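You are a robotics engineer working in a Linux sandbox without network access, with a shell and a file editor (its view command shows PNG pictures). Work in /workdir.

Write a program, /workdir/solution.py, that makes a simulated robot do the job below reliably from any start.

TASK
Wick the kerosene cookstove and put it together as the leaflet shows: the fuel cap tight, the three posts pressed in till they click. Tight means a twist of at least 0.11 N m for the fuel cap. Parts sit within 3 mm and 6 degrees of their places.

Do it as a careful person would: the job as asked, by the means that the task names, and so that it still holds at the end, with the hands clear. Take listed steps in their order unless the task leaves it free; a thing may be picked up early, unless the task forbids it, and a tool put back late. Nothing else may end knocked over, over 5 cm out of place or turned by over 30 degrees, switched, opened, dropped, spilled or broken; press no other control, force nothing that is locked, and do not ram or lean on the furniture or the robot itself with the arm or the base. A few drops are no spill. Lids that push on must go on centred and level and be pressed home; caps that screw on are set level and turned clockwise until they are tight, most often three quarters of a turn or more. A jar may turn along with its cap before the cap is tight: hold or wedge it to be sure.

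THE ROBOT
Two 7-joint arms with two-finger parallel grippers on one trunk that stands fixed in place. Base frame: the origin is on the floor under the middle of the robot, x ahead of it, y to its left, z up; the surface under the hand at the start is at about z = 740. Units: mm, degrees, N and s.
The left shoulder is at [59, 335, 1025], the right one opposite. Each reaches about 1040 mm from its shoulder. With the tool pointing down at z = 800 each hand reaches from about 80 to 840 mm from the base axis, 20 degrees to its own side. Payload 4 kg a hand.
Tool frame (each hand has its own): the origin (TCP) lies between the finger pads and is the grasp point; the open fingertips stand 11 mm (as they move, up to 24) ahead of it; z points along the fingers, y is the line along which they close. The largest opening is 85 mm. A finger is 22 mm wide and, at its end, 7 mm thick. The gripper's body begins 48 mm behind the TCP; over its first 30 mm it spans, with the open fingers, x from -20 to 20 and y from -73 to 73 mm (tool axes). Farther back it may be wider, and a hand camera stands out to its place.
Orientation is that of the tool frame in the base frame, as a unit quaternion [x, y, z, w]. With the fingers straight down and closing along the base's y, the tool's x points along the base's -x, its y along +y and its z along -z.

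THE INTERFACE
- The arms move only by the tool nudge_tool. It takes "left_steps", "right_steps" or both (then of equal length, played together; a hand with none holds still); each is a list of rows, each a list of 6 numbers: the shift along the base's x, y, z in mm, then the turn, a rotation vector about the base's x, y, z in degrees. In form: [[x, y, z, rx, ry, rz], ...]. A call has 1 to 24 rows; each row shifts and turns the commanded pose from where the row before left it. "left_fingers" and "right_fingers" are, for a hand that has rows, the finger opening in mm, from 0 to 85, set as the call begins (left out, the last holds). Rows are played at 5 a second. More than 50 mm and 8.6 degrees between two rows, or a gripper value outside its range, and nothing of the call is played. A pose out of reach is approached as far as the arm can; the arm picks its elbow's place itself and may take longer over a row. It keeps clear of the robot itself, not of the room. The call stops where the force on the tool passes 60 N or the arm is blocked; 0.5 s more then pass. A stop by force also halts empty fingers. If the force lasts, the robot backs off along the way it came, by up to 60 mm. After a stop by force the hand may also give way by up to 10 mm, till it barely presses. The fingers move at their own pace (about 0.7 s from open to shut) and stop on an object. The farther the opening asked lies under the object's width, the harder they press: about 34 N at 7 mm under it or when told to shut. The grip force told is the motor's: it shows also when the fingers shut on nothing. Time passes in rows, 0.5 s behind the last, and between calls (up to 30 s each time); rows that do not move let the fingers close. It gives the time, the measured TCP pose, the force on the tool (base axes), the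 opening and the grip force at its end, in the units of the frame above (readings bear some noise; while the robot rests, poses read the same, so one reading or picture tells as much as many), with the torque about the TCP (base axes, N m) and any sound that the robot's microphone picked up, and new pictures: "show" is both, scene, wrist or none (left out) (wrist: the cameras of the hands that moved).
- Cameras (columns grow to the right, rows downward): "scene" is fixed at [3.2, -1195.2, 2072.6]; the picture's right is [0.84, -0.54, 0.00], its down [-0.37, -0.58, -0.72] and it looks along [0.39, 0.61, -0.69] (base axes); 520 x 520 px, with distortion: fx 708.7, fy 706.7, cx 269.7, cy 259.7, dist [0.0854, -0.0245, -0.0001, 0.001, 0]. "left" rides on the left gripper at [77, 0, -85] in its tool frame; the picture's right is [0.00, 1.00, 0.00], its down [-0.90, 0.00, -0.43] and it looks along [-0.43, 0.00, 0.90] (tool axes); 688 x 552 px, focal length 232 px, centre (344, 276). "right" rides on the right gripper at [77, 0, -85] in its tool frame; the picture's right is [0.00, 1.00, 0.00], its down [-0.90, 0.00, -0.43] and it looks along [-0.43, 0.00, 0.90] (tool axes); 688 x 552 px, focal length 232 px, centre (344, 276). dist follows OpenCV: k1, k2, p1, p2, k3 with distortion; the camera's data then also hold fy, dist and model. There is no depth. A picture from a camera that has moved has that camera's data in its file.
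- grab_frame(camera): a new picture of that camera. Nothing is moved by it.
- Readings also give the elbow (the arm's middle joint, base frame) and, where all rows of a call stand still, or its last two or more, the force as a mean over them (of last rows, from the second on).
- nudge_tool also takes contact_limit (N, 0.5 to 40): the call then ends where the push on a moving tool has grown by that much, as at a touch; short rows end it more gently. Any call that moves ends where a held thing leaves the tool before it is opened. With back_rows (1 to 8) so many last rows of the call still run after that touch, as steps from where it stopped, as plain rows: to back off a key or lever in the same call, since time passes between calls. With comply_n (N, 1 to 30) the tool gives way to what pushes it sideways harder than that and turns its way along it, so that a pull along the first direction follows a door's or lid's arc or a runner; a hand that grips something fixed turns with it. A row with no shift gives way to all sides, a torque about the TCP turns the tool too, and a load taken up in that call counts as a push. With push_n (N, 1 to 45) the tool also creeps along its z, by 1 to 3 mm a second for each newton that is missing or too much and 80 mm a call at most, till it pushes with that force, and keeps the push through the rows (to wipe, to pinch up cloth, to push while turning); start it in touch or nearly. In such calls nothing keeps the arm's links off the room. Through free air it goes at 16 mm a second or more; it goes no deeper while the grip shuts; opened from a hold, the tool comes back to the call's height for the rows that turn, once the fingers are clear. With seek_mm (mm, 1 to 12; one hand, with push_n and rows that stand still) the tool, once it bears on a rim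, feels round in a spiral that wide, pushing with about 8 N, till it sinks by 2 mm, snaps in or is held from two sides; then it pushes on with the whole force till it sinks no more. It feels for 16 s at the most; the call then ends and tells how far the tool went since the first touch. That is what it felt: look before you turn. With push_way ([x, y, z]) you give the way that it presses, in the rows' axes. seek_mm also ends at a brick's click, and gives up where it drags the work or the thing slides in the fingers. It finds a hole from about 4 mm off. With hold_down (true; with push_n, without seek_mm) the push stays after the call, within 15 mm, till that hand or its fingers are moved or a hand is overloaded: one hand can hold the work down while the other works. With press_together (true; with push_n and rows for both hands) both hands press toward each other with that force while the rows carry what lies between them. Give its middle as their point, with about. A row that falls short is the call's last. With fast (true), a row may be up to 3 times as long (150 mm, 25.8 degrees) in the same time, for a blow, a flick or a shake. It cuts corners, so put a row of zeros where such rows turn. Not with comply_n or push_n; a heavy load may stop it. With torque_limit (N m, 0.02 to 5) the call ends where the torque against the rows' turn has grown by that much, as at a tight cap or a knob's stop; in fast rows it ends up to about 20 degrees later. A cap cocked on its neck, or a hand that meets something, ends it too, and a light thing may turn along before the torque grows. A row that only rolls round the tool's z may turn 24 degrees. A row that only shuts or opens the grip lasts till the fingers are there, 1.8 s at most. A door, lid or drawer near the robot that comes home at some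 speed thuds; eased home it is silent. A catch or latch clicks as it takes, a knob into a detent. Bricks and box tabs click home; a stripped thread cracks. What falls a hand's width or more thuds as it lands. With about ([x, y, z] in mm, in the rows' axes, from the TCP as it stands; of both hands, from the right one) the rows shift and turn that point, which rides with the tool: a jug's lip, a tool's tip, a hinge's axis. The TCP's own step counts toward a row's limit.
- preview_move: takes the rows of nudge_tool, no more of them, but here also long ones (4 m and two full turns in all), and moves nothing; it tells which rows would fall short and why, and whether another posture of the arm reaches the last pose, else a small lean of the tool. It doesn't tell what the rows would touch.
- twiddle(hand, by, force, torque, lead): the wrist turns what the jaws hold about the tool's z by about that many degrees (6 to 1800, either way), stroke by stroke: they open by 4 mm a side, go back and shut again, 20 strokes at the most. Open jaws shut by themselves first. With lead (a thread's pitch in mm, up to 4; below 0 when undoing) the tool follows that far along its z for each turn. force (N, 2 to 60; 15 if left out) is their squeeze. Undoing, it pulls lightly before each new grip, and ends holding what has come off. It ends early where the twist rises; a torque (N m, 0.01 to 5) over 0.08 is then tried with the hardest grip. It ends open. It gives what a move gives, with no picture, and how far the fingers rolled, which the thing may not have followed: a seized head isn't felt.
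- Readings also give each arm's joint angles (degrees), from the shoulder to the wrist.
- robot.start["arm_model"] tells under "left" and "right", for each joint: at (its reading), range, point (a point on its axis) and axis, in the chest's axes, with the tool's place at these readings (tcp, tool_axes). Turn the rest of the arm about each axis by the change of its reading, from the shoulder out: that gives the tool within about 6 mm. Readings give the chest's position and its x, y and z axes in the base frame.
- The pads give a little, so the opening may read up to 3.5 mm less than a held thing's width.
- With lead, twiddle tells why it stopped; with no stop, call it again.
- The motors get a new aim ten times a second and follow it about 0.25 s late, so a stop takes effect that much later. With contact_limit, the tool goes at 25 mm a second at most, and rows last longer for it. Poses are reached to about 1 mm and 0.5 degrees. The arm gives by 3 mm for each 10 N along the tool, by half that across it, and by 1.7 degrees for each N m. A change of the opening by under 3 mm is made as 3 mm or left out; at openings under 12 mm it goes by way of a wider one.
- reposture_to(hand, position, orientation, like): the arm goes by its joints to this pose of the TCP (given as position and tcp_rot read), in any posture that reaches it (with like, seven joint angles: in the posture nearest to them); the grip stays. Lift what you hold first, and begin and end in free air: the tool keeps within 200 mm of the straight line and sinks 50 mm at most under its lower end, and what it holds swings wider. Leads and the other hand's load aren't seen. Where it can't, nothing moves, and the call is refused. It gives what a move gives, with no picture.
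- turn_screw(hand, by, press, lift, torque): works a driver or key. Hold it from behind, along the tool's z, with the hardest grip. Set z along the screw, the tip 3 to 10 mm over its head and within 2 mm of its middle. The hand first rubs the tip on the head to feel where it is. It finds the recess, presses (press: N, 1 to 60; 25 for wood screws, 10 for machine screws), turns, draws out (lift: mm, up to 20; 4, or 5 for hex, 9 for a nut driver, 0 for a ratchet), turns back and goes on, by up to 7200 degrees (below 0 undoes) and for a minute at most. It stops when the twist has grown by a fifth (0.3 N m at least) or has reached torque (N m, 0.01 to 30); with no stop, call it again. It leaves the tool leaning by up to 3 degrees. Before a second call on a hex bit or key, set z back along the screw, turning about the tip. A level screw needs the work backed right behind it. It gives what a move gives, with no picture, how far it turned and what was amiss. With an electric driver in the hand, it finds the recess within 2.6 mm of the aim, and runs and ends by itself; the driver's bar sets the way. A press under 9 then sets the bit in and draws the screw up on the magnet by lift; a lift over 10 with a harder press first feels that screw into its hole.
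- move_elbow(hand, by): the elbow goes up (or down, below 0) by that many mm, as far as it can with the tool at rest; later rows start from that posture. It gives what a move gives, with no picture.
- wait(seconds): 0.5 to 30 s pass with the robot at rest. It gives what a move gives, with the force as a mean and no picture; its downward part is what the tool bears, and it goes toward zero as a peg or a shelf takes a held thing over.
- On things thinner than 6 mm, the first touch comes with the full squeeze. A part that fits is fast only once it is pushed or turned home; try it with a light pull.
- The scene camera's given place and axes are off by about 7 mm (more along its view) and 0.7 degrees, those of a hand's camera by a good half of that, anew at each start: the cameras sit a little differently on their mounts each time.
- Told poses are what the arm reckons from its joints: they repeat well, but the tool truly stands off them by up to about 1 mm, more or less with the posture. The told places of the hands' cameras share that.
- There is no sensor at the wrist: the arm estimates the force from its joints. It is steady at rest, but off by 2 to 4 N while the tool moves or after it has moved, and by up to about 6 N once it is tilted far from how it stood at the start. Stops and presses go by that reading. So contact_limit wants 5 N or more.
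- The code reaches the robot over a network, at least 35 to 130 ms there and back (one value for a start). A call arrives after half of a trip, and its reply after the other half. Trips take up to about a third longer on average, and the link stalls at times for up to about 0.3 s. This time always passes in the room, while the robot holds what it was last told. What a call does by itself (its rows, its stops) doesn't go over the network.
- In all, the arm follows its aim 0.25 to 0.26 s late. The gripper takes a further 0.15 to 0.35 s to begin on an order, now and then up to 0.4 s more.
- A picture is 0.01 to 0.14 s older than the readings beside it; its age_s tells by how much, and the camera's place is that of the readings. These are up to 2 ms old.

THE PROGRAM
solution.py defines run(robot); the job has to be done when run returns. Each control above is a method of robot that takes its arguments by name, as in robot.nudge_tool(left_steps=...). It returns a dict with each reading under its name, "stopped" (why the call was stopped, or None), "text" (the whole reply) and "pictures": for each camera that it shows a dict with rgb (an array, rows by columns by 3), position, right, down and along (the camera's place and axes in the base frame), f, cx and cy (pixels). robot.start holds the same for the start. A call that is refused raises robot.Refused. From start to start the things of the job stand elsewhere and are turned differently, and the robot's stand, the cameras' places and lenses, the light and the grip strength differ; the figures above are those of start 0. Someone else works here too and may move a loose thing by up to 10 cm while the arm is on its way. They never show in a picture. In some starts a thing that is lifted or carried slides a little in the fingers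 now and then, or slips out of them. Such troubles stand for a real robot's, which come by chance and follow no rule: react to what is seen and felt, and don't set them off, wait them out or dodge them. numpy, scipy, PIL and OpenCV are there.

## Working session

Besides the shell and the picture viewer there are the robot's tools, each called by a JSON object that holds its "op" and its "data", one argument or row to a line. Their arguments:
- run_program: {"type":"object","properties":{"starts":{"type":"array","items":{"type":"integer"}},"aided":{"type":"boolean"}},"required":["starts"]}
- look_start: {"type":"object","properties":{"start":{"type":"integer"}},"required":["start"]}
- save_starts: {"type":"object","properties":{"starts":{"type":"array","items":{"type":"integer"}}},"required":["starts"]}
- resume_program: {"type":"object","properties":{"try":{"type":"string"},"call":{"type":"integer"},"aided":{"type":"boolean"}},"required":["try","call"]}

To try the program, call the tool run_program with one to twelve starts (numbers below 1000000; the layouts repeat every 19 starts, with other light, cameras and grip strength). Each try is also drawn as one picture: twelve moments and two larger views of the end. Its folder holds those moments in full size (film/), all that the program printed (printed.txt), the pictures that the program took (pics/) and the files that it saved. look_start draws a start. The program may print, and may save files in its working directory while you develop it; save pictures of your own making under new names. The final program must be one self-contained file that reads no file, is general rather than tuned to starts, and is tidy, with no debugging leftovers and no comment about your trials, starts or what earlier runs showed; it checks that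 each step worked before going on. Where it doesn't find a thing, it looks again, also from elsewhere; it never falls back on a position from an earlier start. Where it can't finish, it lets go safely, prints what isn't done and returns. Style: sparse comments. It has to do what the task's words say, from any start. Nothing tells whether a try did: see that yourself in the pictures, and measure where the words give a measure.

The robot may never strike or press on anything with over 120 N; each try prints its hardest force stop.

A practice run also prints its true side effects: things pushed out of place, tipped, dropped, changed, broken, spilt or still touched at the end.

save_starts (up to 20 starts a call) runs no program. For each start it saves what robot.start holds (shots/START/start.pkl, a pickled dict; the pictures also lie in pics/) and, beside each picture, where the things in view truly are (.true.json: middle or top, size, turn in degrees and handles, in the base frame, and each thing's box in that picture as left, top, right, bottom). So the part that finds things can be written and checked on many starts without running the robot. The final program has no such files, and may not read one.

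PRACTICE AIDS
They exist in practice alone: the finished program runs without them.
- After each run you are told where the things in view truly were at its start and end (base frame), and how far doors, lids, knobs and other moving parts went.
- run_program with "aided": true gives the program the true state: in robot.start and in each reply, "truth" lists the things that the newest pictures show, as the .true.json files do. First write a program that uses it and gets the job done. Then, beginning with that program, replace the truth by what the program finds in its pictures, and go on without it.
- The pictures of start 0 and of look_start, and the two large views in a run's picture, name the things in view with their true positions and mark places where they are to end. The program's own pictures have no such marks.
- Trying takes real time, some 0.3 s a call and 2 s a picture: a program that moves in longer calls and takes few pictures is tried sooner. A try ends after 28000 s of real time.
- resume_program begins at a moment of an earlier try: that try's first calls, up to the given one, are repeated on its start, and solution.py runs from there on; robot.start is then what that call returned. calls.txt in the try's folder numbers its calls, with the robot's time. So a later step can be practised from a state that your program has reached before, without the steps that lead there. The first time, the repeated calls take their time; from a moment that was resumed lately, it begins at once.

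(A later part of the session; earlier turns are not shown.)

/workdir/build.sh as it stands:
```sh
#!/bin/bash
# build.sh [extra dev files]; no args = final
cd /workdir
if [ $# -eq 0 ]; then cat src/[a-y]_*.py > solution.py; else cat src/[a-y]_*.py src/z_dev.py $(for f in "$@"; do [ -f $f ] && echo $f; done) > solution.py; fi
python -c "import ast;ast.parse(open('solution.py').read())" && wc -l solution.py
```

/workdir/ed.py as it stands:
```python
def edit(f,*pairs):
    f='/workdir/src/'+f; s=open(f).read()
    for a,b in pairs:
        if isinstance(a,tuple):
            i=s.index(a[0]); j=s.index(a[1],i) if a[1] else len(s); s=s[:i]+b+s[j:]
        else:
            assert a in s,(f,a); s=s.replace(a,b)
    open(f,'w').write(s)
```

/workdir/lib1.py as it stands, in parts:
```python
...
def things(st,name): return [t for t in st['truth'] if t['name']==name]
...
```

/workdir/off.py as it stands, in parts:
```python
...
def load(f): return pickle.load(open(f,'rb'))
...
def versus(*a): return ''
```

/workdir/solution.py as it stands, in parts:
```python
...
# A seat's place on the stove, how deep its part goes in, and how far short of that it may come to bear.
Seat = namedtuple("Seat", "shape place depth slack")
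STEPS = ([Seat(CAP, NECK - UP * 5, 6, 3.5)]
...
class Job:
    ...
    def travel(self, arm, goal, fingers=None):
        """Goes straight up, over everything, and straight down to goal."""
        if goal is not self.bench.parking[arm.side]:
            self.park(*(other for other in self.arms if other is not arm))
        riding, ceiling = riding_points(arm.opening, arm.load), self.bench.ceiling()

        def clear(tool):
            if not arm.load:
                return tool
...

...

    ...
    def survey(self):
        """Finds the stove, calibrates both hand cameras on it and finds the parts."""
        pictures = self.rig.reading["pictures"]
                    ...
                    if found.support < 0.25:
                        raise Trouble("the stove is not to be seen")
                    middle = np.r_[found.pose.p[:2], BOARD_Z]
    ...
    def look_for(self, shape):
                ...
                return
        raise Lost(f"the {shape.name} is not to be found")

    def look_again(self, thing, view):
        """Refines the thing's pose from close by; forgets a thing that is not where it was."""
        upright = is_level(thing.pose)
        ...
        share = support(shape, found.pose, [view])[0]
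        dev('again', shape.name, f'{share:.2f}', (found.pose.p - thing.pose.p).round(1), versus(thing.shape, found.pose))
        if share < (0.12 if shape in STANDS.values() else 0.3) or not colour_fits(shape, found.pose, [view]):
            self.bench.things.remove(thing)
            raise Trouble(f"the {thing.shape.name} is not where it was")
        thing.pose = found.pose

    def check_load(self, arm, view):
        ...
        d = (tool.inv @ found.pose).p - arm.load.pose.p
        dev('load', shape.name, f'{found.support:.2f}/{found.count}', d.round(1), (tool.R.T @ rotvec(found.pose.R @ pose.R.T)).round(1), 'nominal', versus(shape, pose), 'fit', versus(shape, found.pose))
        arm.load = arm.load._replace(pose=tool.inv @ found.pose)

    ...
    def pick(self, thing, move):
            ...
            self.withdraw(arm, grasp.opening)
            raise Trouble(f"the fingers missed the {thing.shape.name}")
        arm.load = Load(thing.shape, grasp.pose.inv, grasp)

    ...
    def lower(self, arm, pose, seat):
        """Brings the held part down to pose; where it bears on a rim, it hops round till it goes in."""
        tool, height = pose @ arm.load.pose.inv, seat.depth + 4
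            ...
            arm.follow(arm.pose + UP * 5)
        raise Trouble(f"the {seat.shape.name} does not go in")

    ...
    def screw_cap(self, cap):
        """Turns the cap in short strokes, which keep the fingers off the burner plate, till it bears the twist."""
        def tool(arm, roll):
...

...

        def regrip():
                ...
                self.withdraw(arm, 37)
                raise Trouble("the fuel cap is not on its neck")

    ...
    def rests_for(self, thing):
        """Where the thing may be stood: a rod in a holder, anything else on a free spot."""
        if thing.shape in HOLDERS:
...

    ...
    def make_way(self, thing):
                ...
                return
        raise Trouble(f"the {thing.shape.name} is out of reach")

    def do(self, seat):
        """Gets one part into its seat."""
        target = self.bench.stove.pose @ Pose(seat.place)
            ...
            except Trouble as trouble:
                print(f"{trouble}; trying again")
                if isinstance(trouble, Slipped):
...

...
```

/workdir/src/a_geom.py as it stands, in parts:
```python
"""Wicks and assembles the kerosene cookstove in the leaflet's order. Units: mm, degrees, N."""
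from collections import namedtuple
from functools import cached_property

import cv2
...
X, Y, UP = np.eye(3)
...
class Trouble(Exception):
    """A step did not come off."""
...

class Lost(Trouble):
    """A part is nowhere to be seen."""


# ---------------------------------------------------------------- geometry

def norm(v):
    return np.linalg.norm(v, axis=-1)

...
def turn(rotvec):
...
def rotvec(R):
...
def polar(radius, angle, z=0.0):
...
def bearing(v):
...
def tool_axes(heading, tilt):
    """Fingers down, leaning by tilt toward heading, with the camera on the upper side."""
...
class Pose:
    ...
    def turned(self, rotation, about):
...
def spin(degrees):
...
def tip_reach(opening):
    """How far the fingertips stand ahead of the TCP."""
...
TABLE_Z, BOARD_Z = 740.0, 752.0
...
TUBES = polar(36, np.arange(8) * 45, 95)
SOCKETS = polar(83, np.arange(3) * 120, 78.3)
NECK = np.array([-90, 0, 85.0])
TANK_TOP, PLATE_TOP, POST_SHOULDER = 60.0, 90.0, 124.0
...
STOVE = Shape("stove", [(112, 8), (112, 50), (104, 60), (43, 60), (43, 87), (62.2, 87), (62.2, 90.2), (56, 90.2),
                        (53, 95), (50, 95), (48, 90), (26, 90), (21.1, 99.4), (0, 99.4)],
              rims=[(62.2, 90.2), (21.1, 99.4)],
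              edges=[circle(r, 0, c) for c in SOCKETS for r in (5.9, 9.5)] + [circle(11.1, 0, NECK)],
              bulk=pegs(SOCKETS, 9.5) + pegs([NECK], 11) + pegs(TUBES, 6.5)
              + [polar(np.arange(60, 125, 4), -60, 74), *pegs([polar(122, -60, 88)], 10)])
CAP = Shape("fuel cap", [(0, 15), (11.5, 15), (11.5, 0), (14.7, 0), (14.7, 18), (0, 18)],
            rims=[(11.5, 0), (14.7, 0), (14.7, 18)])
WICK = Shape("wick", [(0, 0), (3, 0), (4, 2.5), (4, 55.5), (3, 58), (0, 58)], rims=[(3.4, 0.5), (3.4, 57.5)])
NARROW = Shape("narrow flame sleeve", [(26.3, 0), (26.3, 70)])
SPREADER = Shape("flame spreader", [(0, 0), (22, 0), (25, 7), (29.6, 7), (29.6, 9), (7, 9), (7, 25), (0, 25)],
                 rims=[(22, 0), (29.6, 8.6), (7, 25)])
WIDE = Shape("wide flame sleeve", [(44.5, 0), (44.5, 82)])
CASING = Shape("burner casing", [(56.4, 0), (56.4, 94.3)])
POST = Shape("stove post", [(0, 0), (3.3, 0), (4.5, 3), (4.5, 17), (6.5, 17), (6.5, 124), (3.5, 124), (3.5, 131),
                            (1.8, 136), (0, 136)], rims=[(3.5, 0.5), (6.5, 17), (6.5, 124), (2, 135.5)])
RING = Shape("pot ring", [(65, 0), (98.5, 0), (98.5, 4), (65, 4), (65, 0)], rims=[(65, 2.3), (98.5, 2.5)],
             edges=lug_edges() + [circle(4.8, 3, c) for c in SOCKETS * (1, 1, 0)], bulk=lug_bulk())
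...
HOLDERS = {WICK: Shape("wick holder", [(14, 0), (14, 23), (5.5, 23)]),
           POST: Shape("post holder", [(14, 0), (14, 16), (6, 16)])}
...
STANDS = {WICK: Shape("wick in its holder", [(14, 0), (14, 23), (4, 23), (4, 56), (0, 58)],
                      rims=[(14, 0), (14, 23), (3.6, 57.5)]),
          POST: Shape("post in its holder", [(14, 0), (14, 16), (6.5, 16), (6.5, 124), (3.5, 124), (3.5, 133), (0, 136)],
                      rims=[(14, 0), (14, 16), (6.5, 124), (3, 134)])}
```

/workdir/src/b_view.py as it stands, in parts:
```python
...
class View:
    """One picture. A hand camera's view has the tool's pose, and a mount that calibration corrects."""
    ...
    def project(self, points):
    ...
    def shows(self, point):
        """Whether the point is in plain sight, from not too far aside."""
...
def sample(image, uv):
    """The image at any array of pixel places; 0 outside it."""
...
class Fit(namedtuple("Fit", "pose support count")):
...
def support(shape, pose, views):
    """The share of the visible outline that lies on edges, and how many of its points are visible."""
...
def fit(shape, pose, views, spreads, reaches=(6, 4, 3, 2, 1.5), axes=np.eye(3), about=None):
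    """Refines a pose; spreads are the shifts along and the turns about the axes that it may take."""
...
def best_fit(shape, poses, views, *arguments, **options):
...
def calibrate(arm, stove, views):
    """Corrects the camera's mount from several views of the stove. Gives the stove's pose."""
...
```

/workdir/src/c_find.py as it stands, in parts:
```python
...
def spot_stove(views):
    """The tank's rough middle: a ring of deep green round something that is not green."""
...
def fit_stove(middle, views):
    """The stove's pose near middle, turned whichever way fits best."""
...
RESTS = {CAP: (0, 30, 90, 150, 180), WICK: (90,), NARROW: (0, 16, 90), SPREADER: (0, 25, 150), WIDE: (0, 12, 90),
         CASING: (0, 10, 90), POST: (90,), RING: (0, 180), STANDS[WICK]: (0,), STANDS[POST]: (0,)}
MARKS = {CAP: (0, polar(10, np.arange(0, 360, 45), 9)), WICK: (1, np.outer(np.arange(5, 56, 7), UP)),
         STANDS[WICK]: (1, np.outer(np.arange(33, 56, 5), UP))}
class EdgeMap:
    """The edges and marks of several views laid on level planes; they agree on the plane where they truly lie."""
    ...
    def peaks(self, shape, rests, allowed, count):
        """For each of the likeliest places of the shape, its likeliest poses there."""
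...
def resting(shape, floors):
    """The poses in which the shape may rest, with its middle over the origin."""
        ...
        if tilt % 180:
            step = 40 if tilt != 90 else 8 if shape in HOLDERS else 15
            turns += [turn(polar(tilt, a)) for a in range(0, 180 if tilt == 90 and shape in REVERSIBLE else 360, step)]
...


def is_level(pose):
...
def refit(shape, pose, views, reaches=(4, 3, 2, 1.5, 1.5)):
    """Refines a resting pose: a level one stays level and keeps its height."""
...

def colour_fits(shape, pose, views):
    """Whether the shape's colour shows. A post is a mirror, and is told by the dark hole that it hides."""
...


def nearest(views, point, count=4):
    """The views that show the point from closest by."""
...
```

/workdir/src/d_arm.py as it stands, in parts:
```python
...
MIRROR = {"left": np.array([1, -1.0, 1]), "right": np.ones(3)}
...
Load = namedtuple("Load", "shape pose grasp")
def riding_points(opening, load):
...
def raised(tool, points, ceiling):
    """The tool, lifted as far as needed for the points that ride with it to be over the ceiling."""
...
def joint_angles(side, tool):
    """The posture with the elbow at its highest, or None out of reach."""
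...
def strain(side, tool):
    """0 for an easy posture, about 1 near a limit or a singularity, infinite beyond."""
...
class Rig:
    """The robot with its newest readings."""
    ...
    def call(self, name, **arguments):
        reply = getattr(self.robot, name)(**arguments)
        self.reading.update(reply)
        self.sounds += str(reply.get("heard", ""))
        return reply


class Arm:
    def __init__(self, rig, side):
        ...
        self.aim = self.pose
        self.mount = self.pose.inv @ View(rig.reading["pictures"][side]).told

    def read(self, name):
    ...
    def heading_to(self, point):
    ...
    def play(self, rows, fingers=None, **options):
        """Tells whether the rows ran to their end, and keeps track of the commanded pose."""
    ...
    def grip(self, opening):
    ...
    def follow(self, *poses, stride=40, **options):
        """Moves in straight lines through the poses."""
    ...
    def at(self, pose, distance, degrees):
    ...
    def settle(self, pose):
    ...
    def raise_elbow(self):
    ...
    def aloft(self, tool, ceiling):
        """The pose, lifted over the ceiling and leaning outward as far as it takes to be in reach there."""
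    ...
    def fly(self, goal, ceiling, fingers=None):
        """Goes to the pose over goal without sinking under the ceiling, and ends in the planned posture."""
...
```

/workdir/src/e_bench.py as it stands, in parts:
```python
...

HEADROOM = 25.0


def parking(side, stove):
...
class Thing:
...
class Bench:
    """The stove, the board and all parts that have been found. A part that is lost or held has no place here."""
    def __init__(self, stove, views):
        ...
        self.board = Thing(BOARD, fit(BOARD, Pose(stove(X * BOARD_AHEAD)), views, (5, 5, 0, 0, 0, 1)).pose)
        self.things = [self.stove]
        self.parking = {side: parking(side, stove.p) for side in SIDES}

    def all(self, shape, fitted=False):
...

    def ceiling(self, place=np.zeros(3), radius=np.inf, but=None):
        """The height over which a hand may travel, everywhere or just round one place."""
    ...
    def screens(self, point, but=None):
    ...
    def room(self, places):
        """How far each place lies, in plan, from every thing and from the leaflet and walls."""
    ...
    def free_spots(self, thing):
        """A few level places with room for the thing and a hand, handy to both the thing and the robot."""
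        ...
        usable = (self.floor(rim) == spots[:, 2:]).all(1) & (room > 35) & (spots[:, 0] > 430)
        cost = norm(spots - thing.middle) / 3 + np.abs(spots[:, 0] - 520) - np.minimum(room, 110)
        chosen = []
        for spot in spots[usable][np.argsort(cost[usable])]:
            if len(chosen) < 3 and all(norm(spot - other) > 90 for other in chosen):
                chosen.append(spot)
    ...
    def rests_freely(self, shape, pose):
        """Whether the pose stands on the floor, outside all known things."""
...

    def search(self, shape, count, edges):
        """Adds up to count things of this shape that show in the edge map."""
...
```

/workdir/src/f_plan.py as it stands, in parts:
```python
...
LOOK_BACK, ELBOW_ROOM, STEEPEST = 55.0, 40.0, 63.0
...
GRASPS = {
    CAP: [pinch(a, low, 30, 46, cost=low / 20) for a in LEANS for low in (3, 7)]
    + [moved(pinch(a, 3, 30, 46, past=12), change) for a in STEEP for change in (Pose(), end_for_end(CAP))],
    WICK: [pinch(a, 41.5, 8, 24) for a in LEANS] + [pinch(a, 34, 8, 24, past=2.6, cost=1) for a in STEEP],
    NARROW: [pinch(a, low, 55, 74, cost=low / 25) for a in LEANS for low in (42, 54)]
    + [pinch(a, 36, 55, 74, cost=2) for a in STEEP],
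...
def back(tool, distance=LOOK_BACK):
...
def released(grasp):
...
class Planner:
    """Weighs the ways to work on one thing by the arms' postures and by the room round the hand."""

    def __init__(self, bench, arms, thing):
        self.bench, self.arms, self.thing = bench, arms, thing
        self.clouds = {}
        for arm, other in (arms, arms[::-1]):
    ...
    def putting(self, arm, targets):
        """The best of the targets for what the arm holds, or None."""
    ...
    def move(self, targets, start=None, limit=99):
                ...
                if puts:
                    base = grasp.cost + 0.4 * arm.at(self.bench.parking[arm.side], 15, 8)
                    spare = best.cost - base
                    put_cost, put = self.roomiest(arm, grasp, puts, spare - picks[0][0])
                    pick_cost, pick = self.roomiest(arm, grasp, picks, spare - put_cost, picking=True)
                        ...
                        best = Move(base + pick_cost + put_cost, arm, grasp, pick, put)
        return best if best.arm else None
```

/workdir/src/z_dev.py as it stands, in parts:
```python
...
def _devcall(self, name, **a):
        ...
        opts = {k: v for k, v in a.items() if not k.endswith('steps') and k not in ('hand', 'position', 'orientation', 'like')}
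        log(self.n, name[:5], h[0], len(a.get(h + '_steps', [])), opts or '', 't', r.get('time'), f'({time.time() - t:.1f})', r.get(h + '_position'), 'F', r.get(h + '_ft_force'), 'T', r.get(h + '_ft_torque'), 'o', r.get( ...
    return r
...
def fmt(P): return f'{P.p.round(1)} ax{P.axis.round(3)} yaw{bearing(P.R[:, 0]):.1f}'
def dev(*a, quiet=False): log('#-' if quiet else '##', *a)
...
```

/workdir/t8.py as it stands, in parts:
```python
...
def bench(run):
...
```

```bash
cd /workdir && cp -r src src_v3 && python - <<'E'
from ed import edit
edit('a_geom.py',(('class Lost(Trouble):','\n\n\n# ---------------------------------------------------------------- geometry'),'class Hopeless(Exception):\n    """Trying again would not help."""'))
edit('c_find.py',
 ("POST: (90,), RING","POST: (90, 80, 100), RING"),
 ("step = 40 if tilt != 90 else 8 if shape in HOLDERS else 15","step = 8 if shape in HOLDERS else 15 if tilt == 90 else 40"),
 (('def colour_fits','def nearest'),'''def is_plugged(mouth, views):
    """Whether a rod hides the dark hole at mouth."""
    spots = np.vstack([mouth, mouth + polar(10, np.arange(0, 360, 45))])
    light = np.array([sample(view.tones, view.project(spots))[:, 2] for view in views])
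    dev('hole', np.round(np.median(light[:, 1:], 1) - light[:, 0], 2), quiet=True)
    return np.mean(np.median(light[:, 1:], 1) - light[:, 0]) < 0.8


def colour_fits(shape, pose, views):
    """Whether the shape's colour shows. A post is a mirror and has none of its own."""
    if shape is STANDS[POST]:
        return is_plugged(pose(UP * HOLDERS[POST].height), views)
    if shape not in MARKS:
        return True
    layer, points = MARKS[shape]
    return np.mean([sample(view.marks, view.project(pose(points)))[:, layer].mean() for view in views]) > 0.3


def fit_shaken(shape, pose, view, spreads, axes, about):
    """Fits a part that may have sunk and tilted about the first two axes."""
    tilts = {(a * spreads[3], b * spreads[4], 0) for a in (-1, 0, 1) for b in (-1, 0, 1)}
    starts = [pose.turned(axes @ tilt, about) - UP * sunk for tilt in tilts for sunk in (0, 4)]
    return max((best_fit(shape, starts, [view], spreads, reaches, axes, about)
                for reaches in ((3, 2.5, 2, 1.5), (12, 9, 6, 4, 3, 2, 1.5))), key=lambda found: found.evidence)


'''))
edit('d_arm.py',
 ('''        reply = getattr(self.robot, name)(**arguments)
''','''        try:
            reply = getattr(self.robot, name)(**arguments)
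        except self.robot.Refused as refusal:
            raise Trouble(f"a call was refused ({refusal})") from refusal
'''))
edit('e_bench.py',
 ('''        self.things = [self.stove]
''','''        self.things, self.phantoms = [self.stove], []
'''),
 ('''    def ceiling(self''','''    def missing(self, shape):
        return COUNTS.get(shape, 1) - sum(thing.shape is shape for thing in self.things)

    def forget(self, thing):
        """Drops a thing that turned out not to be at its place."""
        self.things.remove(thing)
        self.phantoms.append(thing)

    def add(self, thing):
        """Takes in a thing that seems to show, unless the same sight has misled twice."""
        alike = sum(other.shape is thing.shape and norm(other.middle - thing.middle) < 12 for other in self.phantoms)
        if alike < 2:
            self.things.append(thing)
        return alike < 2

    def ceiling(self'''),
 ("HEADROOM = 25.0\n","HEADROOM = 25.0\nCOUNTS = {WICK: len(TUBES), POST: len(SOCKETS)}\n"),
 ("- np.minimum(room, 110)","- np.minimum(room, 140)"),
 ("if len(chosen) < 3 and all(norm(spot - other) > 90 for other in chosen)","if len(chosen) < 4 and all(norm(spot - other) > 110 for other in chosen)"),
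 (('    def search(self, shape',None),'''    def sightings(self, shape, count, edges):
        """The poses in which the shape shows in the edge map, with their views, the clearest first."""
        standing = shape in STANDS.values()
        allowed = np.kron(self.room(edges.places[::2, ::2]) > min(8, shape.radius / 3), np.ones((2, 2), bool))
        allowed = allowed[:edges.places.shape[0], :edges.places.shape[1]]
        rests, found = resting(shape, (BOARD_Z,) if standing else (TABLE_Z, BOARD_Z)), []
        for poses in edges.peaks(shape, rests, allowed, 2 * count + 2):
            views = nearest(edges.views, poses[0](shape.middle))
            for view in views:
                view.screens = self.screens(poses[0].p)
            fits = [f for f in (refit(shape, pose, views) for pose in poses) if self.rests_freely(shape, f.pose)]
            best = max(fits, key=lambda f: f.evidence + 0.04 * f.count * is_level(f.pose), default=None)
            if best and colour_fits(shape, best.pose, views):
                found.append((best, views))
        found.sort(key=lambda pair: -pair[0].support)
        dev('search', shape.name, np.round([f.support for f, _ in found], 2))
        return [(best.pose, views) for best, views in found if best.support > (0.28 if standing else 0.38)]

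    def empty_holders(self, rod):
        return [holder for holder in self.all(HOLDERS[rod])
                if all(norm(thing.pose.p - holder.pose.p) > 10 for thing in self.all(rod))]

    def search_holders(self, rod, edges):
        """Adds the missing rods that stand in a holder, be it a known one or not."""
        for holder in self.empty_holders(rod):
            views = [view for view in nearest(edges.views, holder.middle, 3) if view.shows(holder.middle)]
            if self.missing(rod) and views and colour_fits(STANDS[rod], holder.pose, views):
                self.add(Thing(rod, holder.pose))
        unseen = min(self.missing(rod), COUNTS[rod] - len(self.all(HOLDERS[rod])))
        for pose, _ in self.sightings(STANDS[rod], unseen, edges) if unseen > 0 else ():
            if self.missing(rod) and self.rests_freely(STANDS[rod], pose) and self.add(Thing(rod, pose)):
                self.things.append(Thing(HOLDERS[rod], pose))

    def search(self, shape, edges):
        """Adds the missing parts of this shape that show in the edge map."""
        if shape in HOLDERS:
            self.search_holders(shape, edges)
        for pose, views in self.sightings(shape, self.missing(shape), edges) if self.missing(shape) else ():
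            if self.missing(shape) and self.rests_freely(shape, pose):
                self.add(Thing(shape, pose, views))
'''))
edit('f_plan.py',
 ('''    def __init__(self, bench, arms, thing):
        self.bench, self.arms, self.thing = bench, arms, thing
''','''    def __init__(self, bench, arms, thing, failed=()):
        self.bench, self.arms, self.thing, self.failed = bench, arms, thing, failed
'''),
 ('''                    base = grasp.cost + 0.4 * arm.at(self.bench.parking[arm.side], 15, 8)
''','''                    base = grasp.cost + 0.4 * arm.at(self.bench.parking[arm.side], 15, 8)
                    base += 0.7 * sum(move.arm is arm and move.grasp is grasp for move in self.failed)
'''),
 ('''        return best if best.arm else None
''','''        return best if best.arm else None

    def turning_over(self, target):
        """The best way to lay an upside-down thing on its side, so that a second move can take it to target."""
        shape, best, limit = self.thing.shape, None, 99
        on_side = Pose(UP * shape.radius, turn(Y * 90)) @ Pose(-shape.middle)
        for spot in self.bench.free_spots(self.thing):
            for pose in (Pose(spot) @ spin(a) @ on_side for a in range(0, 360, 30)):
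                first = self.move([pose], limit=limit - 2)
                second = first and self.move([target], pose, limit - first.cost)
                if second:
                    best, limit = first, first.cost + second.cost
        return best
'''))
E
cat > src/g_job.py <<'E'


# ---------------------------------------------------------------- the job

# A seat's place on the stove, how deep its part goes in, and how far short of that it may come to bear.
Seat = namedtuple("Seat", "shape place depth slack")
STEPS = ([Seat(CAP, NECK - UP * 5, 6, 3.5)]
         + [Seat(WICK, (*TUBES[k, :2], TANK_TOP), 35, 15) for k in (0, 7, 1, 6, 2, 5, 3, 4)]
         + [Seat(NARROW, UP * PLATE_TOP, 28, 3.2), Seat(SPREADER, UP * (PLATE_TOP + 63), 8, 3.5),
            Seat(WIDE, UP * PLATE_TOP, 75, 3.2), Seat(CASING, UP * PLATE_TOP, 82, 3.2)]
         + [Seat(POST, (*socket[:2], TANK_TOP), 18, 12) for socket in SOCKETS]
         + [Seat(RING, UP * (TANK_TOP + POST_SHOULDER), 12, 5)])
SEARCH_ORDER = (CASING, RING, WIDE, NARROW, SPREADER, CAP, WICK, POST)
HOPS = [np.zeros(3), *polar(2, [0, 180, 60, 240, 120, 300]), *polar(4, [0, 180, 45, 225, 90, 270, 135, 315])]
TOUCH, HARDEST_PUSH = 7.0, 36.0
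TIGHT = 0.28  # N m as read at the wrist, which leaves room for the reading's error


class Job:
    def __init__(self, robot):
        self.rig = Rig(robot)
        self.arms = tuple(self.rig.arms.values())
        self.bench, self.last_seen, self.failed = None, {}, []
        self.stoves = {}  # the stove's pose as each arm reckons it

    def planner(self, thing):
        return Planner(self.bench, self.arms, thing, self.failed)

    # -------- getting about

    def travel(self, arm, goal, fingers=None):
        """Goes straight up, over everything, and straight down to goal."""
        if goal is not self.bench.parking[arm.side]:
            self.park(*(other for other in self.arms if other is not arm))
        riding, ceiling = riding_points(arm.opening, arm.load), self.bench.ceiling()

        def clear(tool):
            if not arm.load:
                return tool
            return raised(tool, riding, self.bench.ceiling(tool(arm.load.pose.p), arm.load.shape.radius + ELBOW_ROOM))

        start = clear(arm.pose)
        if not arm.at(arm.aloft(start, ceiling), 3, 2):
            arm.follow(start, arm.aloft(start, ceiling))
        arm.fly(clear(goal), ceiling, fingers)
        if not arm.at(goal, 1, 0.5):
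            arm.follow(clear(goal), goal)

    def park(self, *arms):
        for arm in arms:
            if not arm.at(self.bench.parking[arm.side], 15, 8):
                self.travel(arm, self.bench.parking[arm.side])

    # -------- looking

    def find_stove(self, arm, middle):
        """Looks down on where the stove seems to be, then from further back and from the sides."""
        for shift in ((0, 0, 0), (-120, 0, 0), (-80, 150, 0), (-80, -150, 0)):
            burner = Pose(middle + shift + UP * PLATE_TOP, tool_axes(arm.heading_to(middle), 25))
            arm.fly(back(burner, 230), 0)
            views = [arm.view()]
            found = fit_stove(spot_stove(views)[0], views)
            if found.support > 0.25:
                return Pose((*found.pose.p[:2], BOARD_Z), found.pose.R)
        raise Hopeless("the stove is not to be seen")

    def survey(self):
        """Finds the stove, calibrates both hand cameras on it and finds the parts."""
        pictures = self.rig.reading["pictures"]
        middle, _ = spot_stove([View(pictures["scene"])] + [View(pictures[arm.side], arm) for arm in self.arms])
        for arm in self.arms:
            arm.raise_elbow()
        self.arms[1].fly(parking("right", middle), 0)
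        stove, views = self.find_stove(self.arms[0], middle), []
        for arm in self.arms:
            burner, close = Pose(stove.p + UP * PLATE_TOP, tool_axes(arm.heading_to(stove.p), 25)), []
            for distance, roll in ((230, 0), (230, 80), (115, 80), (115, -80), (115, 0)):
                arm.fly(back(burner, distance) @ spin(roll), 0)
                close.append(arm.view())
            self.stoves[arm] = stove = calibrate(arm, stove, close)
            dev('cal', arm.side, fmt(stove), np.round([support(STOVE, stove, [v])[0] for v in close], 2))
            arm.follow(arm.pose + UP * 100)
            views += close[:1] + self.sweep(arm, self.survey_spots(arm))
            arm.fly(parking(arm.side, stove.p), 0)
        self.bench = Bench(stove, views)
        edges = EdgeMap(views, stove.p[:2] + (-330, -600), stove.p[:2] + (300, 560))
        for shape in SEARCH_ORDER:
            self.bench.search(shape, edges)
        for shape in SEARCH_ORDER:
            self.look_for(shape)

    def survey_spots(self, arm):
        spots = np.array([(-30, -200, 0), (-30, -400, 0), (-200, -400, 0), (-200, -200, 0)])
        return self.stoves[arm].p + spots * MIRROR[arm.side]

    def sweep(self, arm, spots, height=1050):
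        views = []
        for x, y, _ in spots:
            arm.fly(Pose((x, y, height), tool_axes(0, np.interp(x, (450, 650), (12, 22)))), 0, 85)
            views.append(arm.view())
        return views

    def look_for(self, shape):
        """Searches for missing parts of the shape round where one was last seen, then everywhere."""
        stove = self.bench.stove.pose.p
        rounds = [self.last_seen.get(shape, stove) + (-30, 0, 0) + polar(75, [45, 135, 225, 315])]
        rounds += [self.survey_spots(arm) for arm in self.arms]
        rounds += [stove + polar(150, [80, 180, 280]) + (-100, 0, 0)]
        for spots in rounds:
            if not self.bench.missing(shape):
                return
            spots = np.clip(spots, (400, stove[1] - 520, 0), (stove[0] + 110, stove[1] + 420, 0))
            middle = spots.mean(0)
            arm = self.arms[int(middle[1] < stove[1])]
            self.travel(arm, Pose((*spots[0, :2], 1020), tool_axes(0, 22)), 85)
            self.bench.search(shape, EdgeMap(self.sweep(arm, spots, 1020), middle[:2] - 260, middle[:2] + 260))

    def look_again(self, thing, view):
        """Refines the thing's pose from close by; forgets a thing that is not where it was."""
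        upright = is_level(thing.pose)
        shape = STANDS[thing.shape] if upright and thing.shape in STANDS else thing.shape
        view.screens = self.bench.screens(thing.middle, but=thing)
        found = refit(shape, thing.pose, [view] + ([] if upright else thing.views))
        share = support(shape, found.pose, [view])[0]
        dev('again', shape.name, f'{share:.2f}', (found.pose.p - thing.pose.p).round(1), versus(thing.shape, found.pose))
        if share < (0.12 if shape in STANDS.values() else 0.3) or not colour_fits(shape, found.pose, [view]):
            self.bench.forget(thing)
            raise Trouble(f"the {thing.shape.name} is not where it was")
        # A standing post mirrors its surroundings, so that one view places it worse than several did.
        if shape is not STANDS[POST]:
            thing.pose = found.pose

    def check_load(self, arm, view):
        """Measures how the part lies in the fingers. Rods hang straight, and the camera sees them end on."""
        shape, pose, grasp = arm.load
        tool = arm.pose
        dev('load', shape.name, 'nominal', versus(shape, tool @ pose))
        if shape not in HOLDERS:
            spreads = (3, 0.7, 3, 3 if grasp.width < 10 else 0, 1 if shape is CAP else 3, 0)
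            view.screens = self.bench.screens(tool(pose.p))
            found = fit_shaken(shape, tool @ pose, view, spreads, tool.R, tool(UP * (tip_reach(arm.opening) - 6)))
            dev('  fit', f'{found.support:.2f}/{found.count}', versus(shape, found.pose))
            if found.support > 0.42:
                arm.load = arm.load._replace(pose=tool.inv @ found.pose)

    def check_stove(self, arm, view):
        """Makes sure that the stove under the held part stands where it stood; else finds it anew."""
        stove = self.stoves[arm]
        view.screens = self.bench.screens(stove.p) + [(arm.load.shape, arm.pose @ arm.load.pose)]
        found = fit(STOVE, stove, [view], (2, 2, 0, 0, 0, 0), (4, 3, 2, 1.5))
        dev('stove', f'{found.support:.2f}/{found.count}', (found.pose.p - stove.p).round(1))
        if found.count < 25 or found.support > 0.3 and norm(found.pose.p - stove.p) < 1.5:
            return
        self.let_go()
        self.travel(arm, Pose(stove.p + (-70, 0, 330), tool_axes(arm.heading_to(stove.p), 25)), 85)
        view = arm.view()
        rough = Pose(spot_stove([view])[0], stove.R)
        view.screens = [(thing.shape, rough @ stove.inv @ thing.pose) for thing in self.bench.things if thing.fitted]
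        found = best_fit(STOVE, [rough @ spin(a) for a in range(-45, 46, 15)], [view], (9, 9, 0, 0, 0, 9))
        if found.support < 0.3:
            raise Hopeless("the stove is no longer to be seen")
        change = found.pose @ stove.inv
        self.stoves = {other: change @ pose for other, pose in self.stoves.items()}
        for thing in self.bench.things:
            if thing.fitted or thing is self.bench.stove:
                thing.pose = change @ thing.pose
        raise Trouble("the stove has moved")

    def check_seat(self, arm, shape, pose):
        """Books a part that was let go as fitted if it shows in its seat, from here or from further off."""
        thing = Thing(shape, pose)
        self.bench.things.append(thing)
        self.last_seen[shape] = thing.middle
        for step in (None, UP * 45):
            if step is not None:
                arm.follow(arm.aloft(back(arm.pose + step, 20), 0))
            view = arm.view()
            view.screens = self.bench.screens(pose.p, but=thing)
            if shape in HOLDERS:
                found = Fit(pose, float(is_plugged(pose(UP * (TUBES if shape is WICK else SOCKETS)[0, 2]) - UP * TANK_TOP, [view])), 0)
            else:
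                found = fit(shape, pose, [view], (2, 2, 2, 2, 2, 0), (4, 3, 2, 1.5))
            off = found.pose(shape.middle) - thing.middle
            dev('seated', f'{found.support:.2f}/{found.count}', off.round(1), round(found.pose.tilt, 1), versus(shape, pose))
            if found.support > 0.33 and norm(off * (1, 1, 0.6)) < 3 and found.pose.tilt < 4:
                thing.fitted = True
                return thing
        found = shape in HOLDERS or fit_shaken(shape, pose + UP * 4, view, (5, 5, 5, 7, 7, 0), np.eye(3), thing.middle)
        if shape in HOLDERS or found.support < 0.42:
            self.bench.things.remove(thing)
        else:
            thing.pose = found.pose
        raise Trouble(f"the {shape.name} does not sit in its place")

    # -------- handling

    def pick(self, thing, move):
        arm, grasp = move.arm, move.grasp
        hold = thing.pose.inv @ move.pick @ grasp.pose
        self.last_seen[thing.shape] = thing.middle
        self.travel(arm, back(thing.pose @ hold), grasp.opening)
        self.look_again(thing, arm.view())
        tool = thing.pose @ hold
        arm.follow(back(tool, LOOK_BACK - 8))
        if arm.follow(tool, stride=4, contact_limit=TOUCH) or arm.at(tool, 2.5, 2):
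            arm.settle(tool)
            arm.grip(0)
        if arm.opening < 1 or abs(arm.opening - grasp.width) > 3:
            self.bench.forget(thing)
            self.withdraw(arm, grasp.opening)
            raise Trouble(f"the fingers missed the {thing.shape.name}")
        self.bench.things.remove(thing)
        arm.load = Load(thing.shape, grasp.pose.inv, grasp)

    def withdraw(self, arm, opening):
        arm.load = None
        arm.grip(opening)
        arm.follow(arm.aim + UP * 25, stride=10)
        arm.follow(arm.aim + UP * 40)

    def lower(self, arm, pose, seat):
        """Brings the held part down to pose; where it bears on a rim, it hops round till it goes in."""
        tool, height = pose @ arm.load.pose.inv, seat.depth + 4
        ahead = spin(bearing(np.cross(tool.R[:, 1], UP)))
        for hop in HOPS:
            goal = tool + ahead(hop)
            if arm.follow(goal + UP * height, stride=3, contact_limit=TOUCH):
                arm.settle(goal + UP * height)
                if height < 40 or arm.follow(goal + UP * 12, stride=3.5, contact_limit=TOUCH):
                    arm.follow(goal - UP * 3, stride=2, contact_limit=TOUCH)
            height = arm.pose.p[2] - tool.p[2]
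            dev('lower', seat.shape.name, hop.round(1), (arm.pose.p - tool.p).round(1))
            if height < seat.slack:
                return
            height += 4
            arm.follow(arm.pose + UP * 5)
        raise Trouble(f"the {seat.shape.name} does not go in")

    def press_post(self, arm, pose):
        """Pushes the held post down till it clicks. The arm yields aslant, so each step steers it back."""
        grasp = arm.load.grasp
        for shift in (0, 1.5, -1.5, 0):
            tool = pose @ grasp.pose @ Pose(Y * shift)
            for _ in range(8):
                if "snap" in self.rig.sounds or arm.read("ft_force")[2] > HARDEST_PUSH:
                    break
                arm.play([(*(tool.p - arm.pose.p)[:2], -1.6, *rotvec(tool.R @ arm.pose.R.T))])
            arm.follow(arm.pose)
            if "snap" in self.rig.sounds:
                return
            arm.grip(released(grasp))
            arm.follow(pose @ grasp.pose + UP * 2)
            arm.grip(0)
        self.withdraw(arm, grasp.opening)
        self.bench.things.append(Thing(POST, pose))
        raise Hopeless("a post does not click")

    def screw_cap(self, cap):
        """Turns the cap in short strokes, which keep the fingers off the burner plate, till it bears the twist."""
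        def tool(arm, roll):
            return self.stoves[arm] @ Pose(NECK + UP * (tip_reach(30) - 4), tool_axes(roll, 0))

        arm = min(self.arms, key=lambda arm: strain(arm.side, back(tool(arm, 0))))

        def regrip():
            arm.grip(37)
            arm.follow(tool(arm, 40))
            arm.settle(tool(arm, 40))
            arm.grip(0)
            if abs(arm.opening - 30) > 3:
                self.withdraw(arm, 37)
                self.bench.things.remove(cap)
                raise Trouble("the fuel cap is not on its neck")

        self.travel(arm, back(tool(arm, 0), 30), 42)
        arm.follow(tool(arm, 0), stride=4, contact_limit=TOUCH)
        idle, tight = [0.0], False
        while len(idle) < 24 and not tight:
            regrip()
            twist = arm.read("ft_torque")[2] if arm.play([(0, 0, -0.2, 0, 0, -13.3)] * 6, torque_limit=0.42) else np.inf
            if twist < 0.25:
                idle.append(twist)
                continue
            # A stop by torque turns the cap back a little, so the last bit goes in measured steps.
            regrip()
            twists = []
            while len(twists) < 26 and not tight:
                arm.play([(0, 0, 0, 0, 0, -3), np.zeros(6), np.zeros(6)])
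                twists.append(arm.read("ft_torque")[2] - np.median(idle))
                tight = np.sum(np.array(twists[-5:]) > TIGHT) >= 3
            dev('twists', len(idle), np.round(idle, 2), np.round(twists, 2))
            idle.append(np.median(idle))
        self.withdraw(arm, 37)
        home = self.stoves[arm] @ Pose(NECK - UP * 12)
        found = fit(CAP, home, [arm.view()], (0.5, 0.5, 4, 0, 0, 0), (4, 3, 2, 1.5))
        dev('cap', tight, f'{found.support:.2f}', (found.pose.p - home.p).round(1), versus(CAP, found.pose))
        cap.pose = home
        if not tight or found.support > 0.35 and found.pose.p[2] > home.p[2] + 4:
            raise Hopeless("the fuel cap does not screw down tight")

    def install(self, thing, move, seat):
        arm, shape = move.arm, thing.shape
        self.pick(thing, move)
        pose = self.stoves[arm] @ self.bench.stove.pose.inv @ move.put
        self.travel(arm, (pose + UP * (seat.depth + 18)) @ move.grasp.pose)
        view = arm.view()
        self.check_load(arm, view)
        self.check_stove(arm, view)
        self.rig.sounds = ""
        self.lower(arm, pose, seat)
        if shape is POST:
            self.press_post(arm, pose)
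        self.withdraw(arm, released(move.grasp))
        fitted = self.check_seat(arm, shape, pose)
        if shape is CAP:
            self.screw_cap(fitted)

    def rests_for(self, thing):
        """Where the thing may be stood: a rod in a holder, anything else on a free spot."""
        if thing.shape in HOLDERS:
            return [holder.pose for holder in self.bench.empty_holders(thing.shape)]
        return [Pose(spot) for spot in self.bench.free_spots(thing)]

    def shift(self, thing, move):
        self.pick(thing, move)
        self.put_down(move.arm, move.put)

    def put_down(self, arm, pose):
        shape, _, grasp = arm.load
        depth = HOLDERS[shape].height if shape in HOLDERS else 0
        self.travel(arm, pose @ grasp.pose + UP * (depth + 25))
        self.check_load(arm, arm.view())
        self.lower(arm, pose, Seat(shape, None, depth + 4, 12))
        self.bench.things.append(Thing(shape, pose))
        self.withdraw(arm, grasp.opening)

    def detour(self, thing, target):
        """The thing to shift first and its move: this one to a better pose, or a neighbour out of the way."""
        planner = self.planner(thing)
        move = planner.turning_over(target) if thing.pose.tilt > 110 else planner.move(self.rests_for(thing))
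        if move:
            return thing, move
        loose = [other for other in self.bench.things if other.shape in GRASPS and other.shape not in HOLDERS
                 and not other.fitted and other is not thing]
        for other in sorted(loose, key=lambda other: norm(other.middle - thing.middle))[:3]:
            self.bench.things.remove(other)
            planner = self.planner(thing)
            helps = planner.turning_over(target) if thing.pose.tilt > 110 else planner.move(self.rests_for(thing))
            self.bench.things.append(other)
            move = helps and self.planner(other).move(self.rests_for(other))
            if move:
                return other, move
        self.bench.forget(thing)
        raise Trouble(f"the {thing.shape.name} is out of reach")

    def do(self, seat):
        """Gets one part into its seat."""
        shape = seat.shape
        for _ in range(10):
            move, target = None, self.bench.stove.pose @ Pose(seat.place)
            try:
                self.let_go()
                self.look_for(shape)
                if not self.bench.all(shape):
                    raise Hopeless(f"the {shape.name} is not to be found")
                thing = min(self.bench.all(shape), key=lambda thing: thing.pose.p[0] + norm(thing.pose.p - target.p))
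                move = self.planner(thing).move([target])
                dev('plan', shape.name, move and (move.arm.side, round(float(move.cost), 1), round(180 - move.grasp.pose.tilt)))
                if move:
                    return self.install(thing, move, seat)
                thing, move = self.detour(thing, target)
                dev('detour', thing.shape.name, move.arm.side, round(float(move.cost), 1), fmt(move.put))
                self.shift(thing, move)
            except Trouble as trouble:
                print(f"{trouble}; trying again")
                self.failed += [move] if move else []
                if isinstance(trouble, Slipped):
                    self.last_seen[trouble.shape] = trouble.place
        raise Hopeless(f"the {shape.name} is not in its place")

    def let_go(self):
        """Sets down whatever a hand still holds: neatly if it can, else just as it is held."""
        for arm in (arm for arm in self.arms if arm.load):
            thing = Thing(arm.load.shape, arm.pose @ arm.load.pose)
            put = self.planner(thing).putting(arm, self.rests_for(thing))
            with suppress(Trouble):
                if put:
                    self.put_down(arm, put)
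            if arm.load:
                spot, opening = self.bench.free_spots(thing)[0], arm.load.grasp.opening
                tool = arm.pose + (spot - thing.middle) * (1, 1, 0)
                tool = raised(tool - UP * 1000, riding_points(arm.opening, arm.load), spot[2])
                self.travel(arm, tool + UP * 25)
                arm.follow(tool, stride=3, contact_limit=TOUCH)
                self.last_seen[thing.shape] = spot
                self.withdraw(arm, opening)
E
cat > src/h_run.py <<'E'


def run(robot):
    job, todo = Job(robot), list(STEPS)
    try:
        job.survey()
        while todo:
            job.do(todo[0])
            todo.pop(0)
    except (Trouble, Hopeless) as reason:
        print(f"Stopped: {reason}. Not done: {', '.join(seat.shape.name for seat in todo)}.")
    try:
        if job.bench:
            job.let_go()
            job.park(*job.arms)
    except Trouble as trouble:
        print(f"The hands are not parked: {trouble}.")
E
python - <<'E'
from ed import edit
edit('a_geom.py',("from collections import namedtuple\n","from collections import namedtuple\nfrom contextlib import suppress\n"))
E
./build.sh dev
```

```text
1543 solution.py
```

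```bash
cd /workdir && python - <<'E'
from ed import edit
edit('f_plan.py',
 (('    def turning_over','        shape, best, limit'),'''    def laying(self, target):
        """The best way to lay the thing on its side so that a second move can take it to target, or None."""
'''))
edit('g_job.py',
 ("self.bench, self.last_seen, self.failed = None, {}, []","self.bench, self.last_seen, self.failed, self.stove_checked = None, {}, [], False"),
 (('    def check_stove','    # -------- handling'),'''    def check_stove(self, arm, view):
        """Makes sure that the stove under the held part stands where it stood; else finds it anew."""
        stove = self.stoves[arm]
        view.screens = self.bench.screens(stove.p) + [(arm.load.shape, arm.pose @ arm.load.pose)]
        found = fit(STOVE, stove, [view], (2, 2, 0, 0, 0, 0), (4, 3, 2, 1.5))
        dev('stove', f'{found.support:.2f}/{found.count}', (found.pose.p - stove.p).round(1))
        checked, self.stove_checked = self.stove_checked, False
        if checked or found.count < 25 or found.support > 0.3 and norm(found.pose.p - stove.p) < 2.5:
            return
        self.let_go()
        self.travel(arm, Pose(stove.p + (-70, 0, 280), tool_axes(arm.heading_to(stove.p), 25)), 85)
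        view = arm.view()
        rough = Pose(spot_stove([view])[0], stove.R)
        view.screens = [(thing.shape, rough @ stove.inv @ thing.pose) for thing in self.bench.things if thing.fitted]
        found = best_fit(STOVE, [rough @ spin(a) for a in range(-45, 46, 15)], [view], (9, 9, 0, 0, 0, 9))
        if found.support < 0.25:
            raise Hopeless("the stove is no longer to be seen")
        if norm(found.pose(NECK) - stove(NECK)) > 2:
            change = found.pose @ stove.inv
            self.stoves = {other: change @ pose for other, pose in self.stoves.items()}
            for thing in self.bench.things:
                if thing.fitted or thing is self.bench.stove:
                    thing.pose = change @ thing.pose
        self.stove_checked = True
        raise Trouble("the stove did not show at its place")

    def sits(self, thing, view):
        """Whether the picture shows the part in its seat."""
        view.screens = self.bench.screens(thing.middle, but=thing)
        if thing.shape is WICK:
            return is_plugged(thing.pose(UP * (TUBES[0, 2] - TANK_TOP)), [view])
        found = fit(thing.shape, thing.pose, [view], (2, 2, 2, 2, 2, 0), (4, 3, 2, 1.5))
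        off = found.pose(thing.shape.middle) - thing.middle
        dev('seated', f'{found.support:.2f}/{found.count}', off.round(1), round(found.pose.tilt, 1), versus(thing.shape, thing.pose))
        return found.support > 0.33 and norm(off * (1, 1, 0.6)) < 3 and found.pose.tilt < 4

    def check_seat(self, arm, thing):
        """Looks at a part that was let go, if need be twice. One that sits askew is loose again."""
        if self.sits(thing, arm.view()):
            return
        arm.follow(arm.aloft(back(arm.pose + UP * 20, 35), 0))
        view = arm.view()
        if self.sits(thing, view):
            return
        found = fit_shaken(thing.shape, thing.pose + UP * 4, view, (5, 5, 5, 7, 7, 0), np.eye(3), thing.middle)
        self.last_seen[thing.shape] = thing.middle
        thing.pose, thing.fitted = found.pose, False
        if thing.shape is WICK or found.support < 0.42:
            self.bench.things.remove(thing)
        raise Trouble(f"the {thing.shape.name} does not sit in its place")

'''),
 (('        idle, tight = [0.0], False','        self.withdraw(arm, 37)\n        home'),'''        idle, twists = [0.0], []
        for _ in range(24):
            regrip()
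            if arm.play([(0, 0, -0.2, 0, 0, -13.3)] * 6, torque_limit=0.42) and arm.read("ft_torque")[2] < 0.25:
                idle.append(arm.read("ft_torque")[2])
                continue
            # A stop by torque turns the cap back a little, so the last bit goes in measured steps.
            regrip()
            twists = []
            while len(twists) < 26 and not is_tight(twists):
                arm.play([(0, 0, 0, 0, 0, -3), np.zeros(6), np.zeros(6)])
                twists.append(arm.read("ft_torque")[2] - np.median(idle))
            dev('twists', len(idle), np.round(idle, 2), np.round(twists, 2))
            if is_tight(twists):
                break
'''),
 ("dev('cap', tight,","dev('cap',"),("if not tight or found","if not is_tight(twists) or found"),
 ("TIGHT = 0.28  # N m as read at the wrist, which leaves room for the reading's error\n",'''

def is_tight(twists):
    """Asks for well over the 0.11 N m of the task, since the twist is only estimated from the joints."""
    return sum(twist > 0.28 for twist in twists[-5:]) >= 3
'''),
 (('        self.withdraw(arm, released(move.grasp))\n        fitted','    def rests_for'),'''        self.withdraw(arm, released(move.grasp))
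        fitted = Thing(shape, pose, fitted=True)
        self.bench.things.append(fitted)
        if shape is not POST:
            self.check_seat(arm, fitted)
        if shape is CAP:
            self.screw_cap(fitted)

'''),
 (('    def detour','        if move:\n            return thing, move'),'''    def detour(self, thing, target):
        """The thing to shift first and its move: this one to a better pose, or a neighbour out of the way."""
        def better_pose():
            planner = self.planner(thing)
            may_lie = thing.pose.tilt > 60 and 90 in RESTS[thing.shape]
            return planner.move(self.rests_for(thing)) or may_lie and planner.laying(target)

        move = better_pose()
'''),
 ('''            planner = self.planner(thing)
            helps = planner.turning_over(target) if thing.pose.tilt > 110 else planner.move(self.rests_for(thing))
''','''            helps = better_pose()
'''))
E
./build.sh dev; cat > t12.py <<'E'
from t8 import *
def show(m): return m and f"{m.arm.side[0]} c{m.cost:.1f} pick {180-(m.pick@m.grasp.pose).tilt:.0f} q{joint_angles(m.arm.side,m.pick@m.grasp.pose)[3:].round()} put {180-(m.put@m.grasp.pose).tilt:.0f} q{joint_angles(m.arm.side,m.put@m.grasp.pose)[3:].round()} at {m.put.p.round()}"
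for run in ('runs/009_start21','runs/009_start22'):
    B,S=bench(run); t=B.all(CAP)[0]; P=Planner(B,arms,t); print(np.round(B.free_spots(t)))
    seat=S@Pose(NECK-UP*5); t0=time.time(); m=P.laying(seat); print(show(m),'|',show(P.move([seat],m.put)),time.time()-t0)
E
python t12.py
```

```text
1554 solution.py
[[ 509. -470.  740.]
 [ 510. -210.  740.]
 [ 510.  -90.  740.]
 [ 510.   30.  740.]]
r c3.5 pick 45 q[  91.   43.   65. -149.] put 45 q[ 75. -34.  78. -32.] at [ 509. -479.  755.] | r c2.3 pick 45 q[104.  59.  54.  28.] put 45 q[  78.   57.   56. -115.] at [635. -10. 832.] 10.877990484237671
[[ 471. -570.  740.]
 [ 611. -570.  740.]
 [ 430. -370.  740.]
 [ 590. -310.  752.]]
r c3.1 pick 45 q[ 80. -47.  66. 139.] put 45 q[ 65. -46.  71. -50.] at [ 606. -578.  755.] | r c2.9 pick 32 q[  58.   31.   73. -126.] put 58 q[95. 63. 69. 35.] at [ 535. -110.  832.] 8.311129331588745
```

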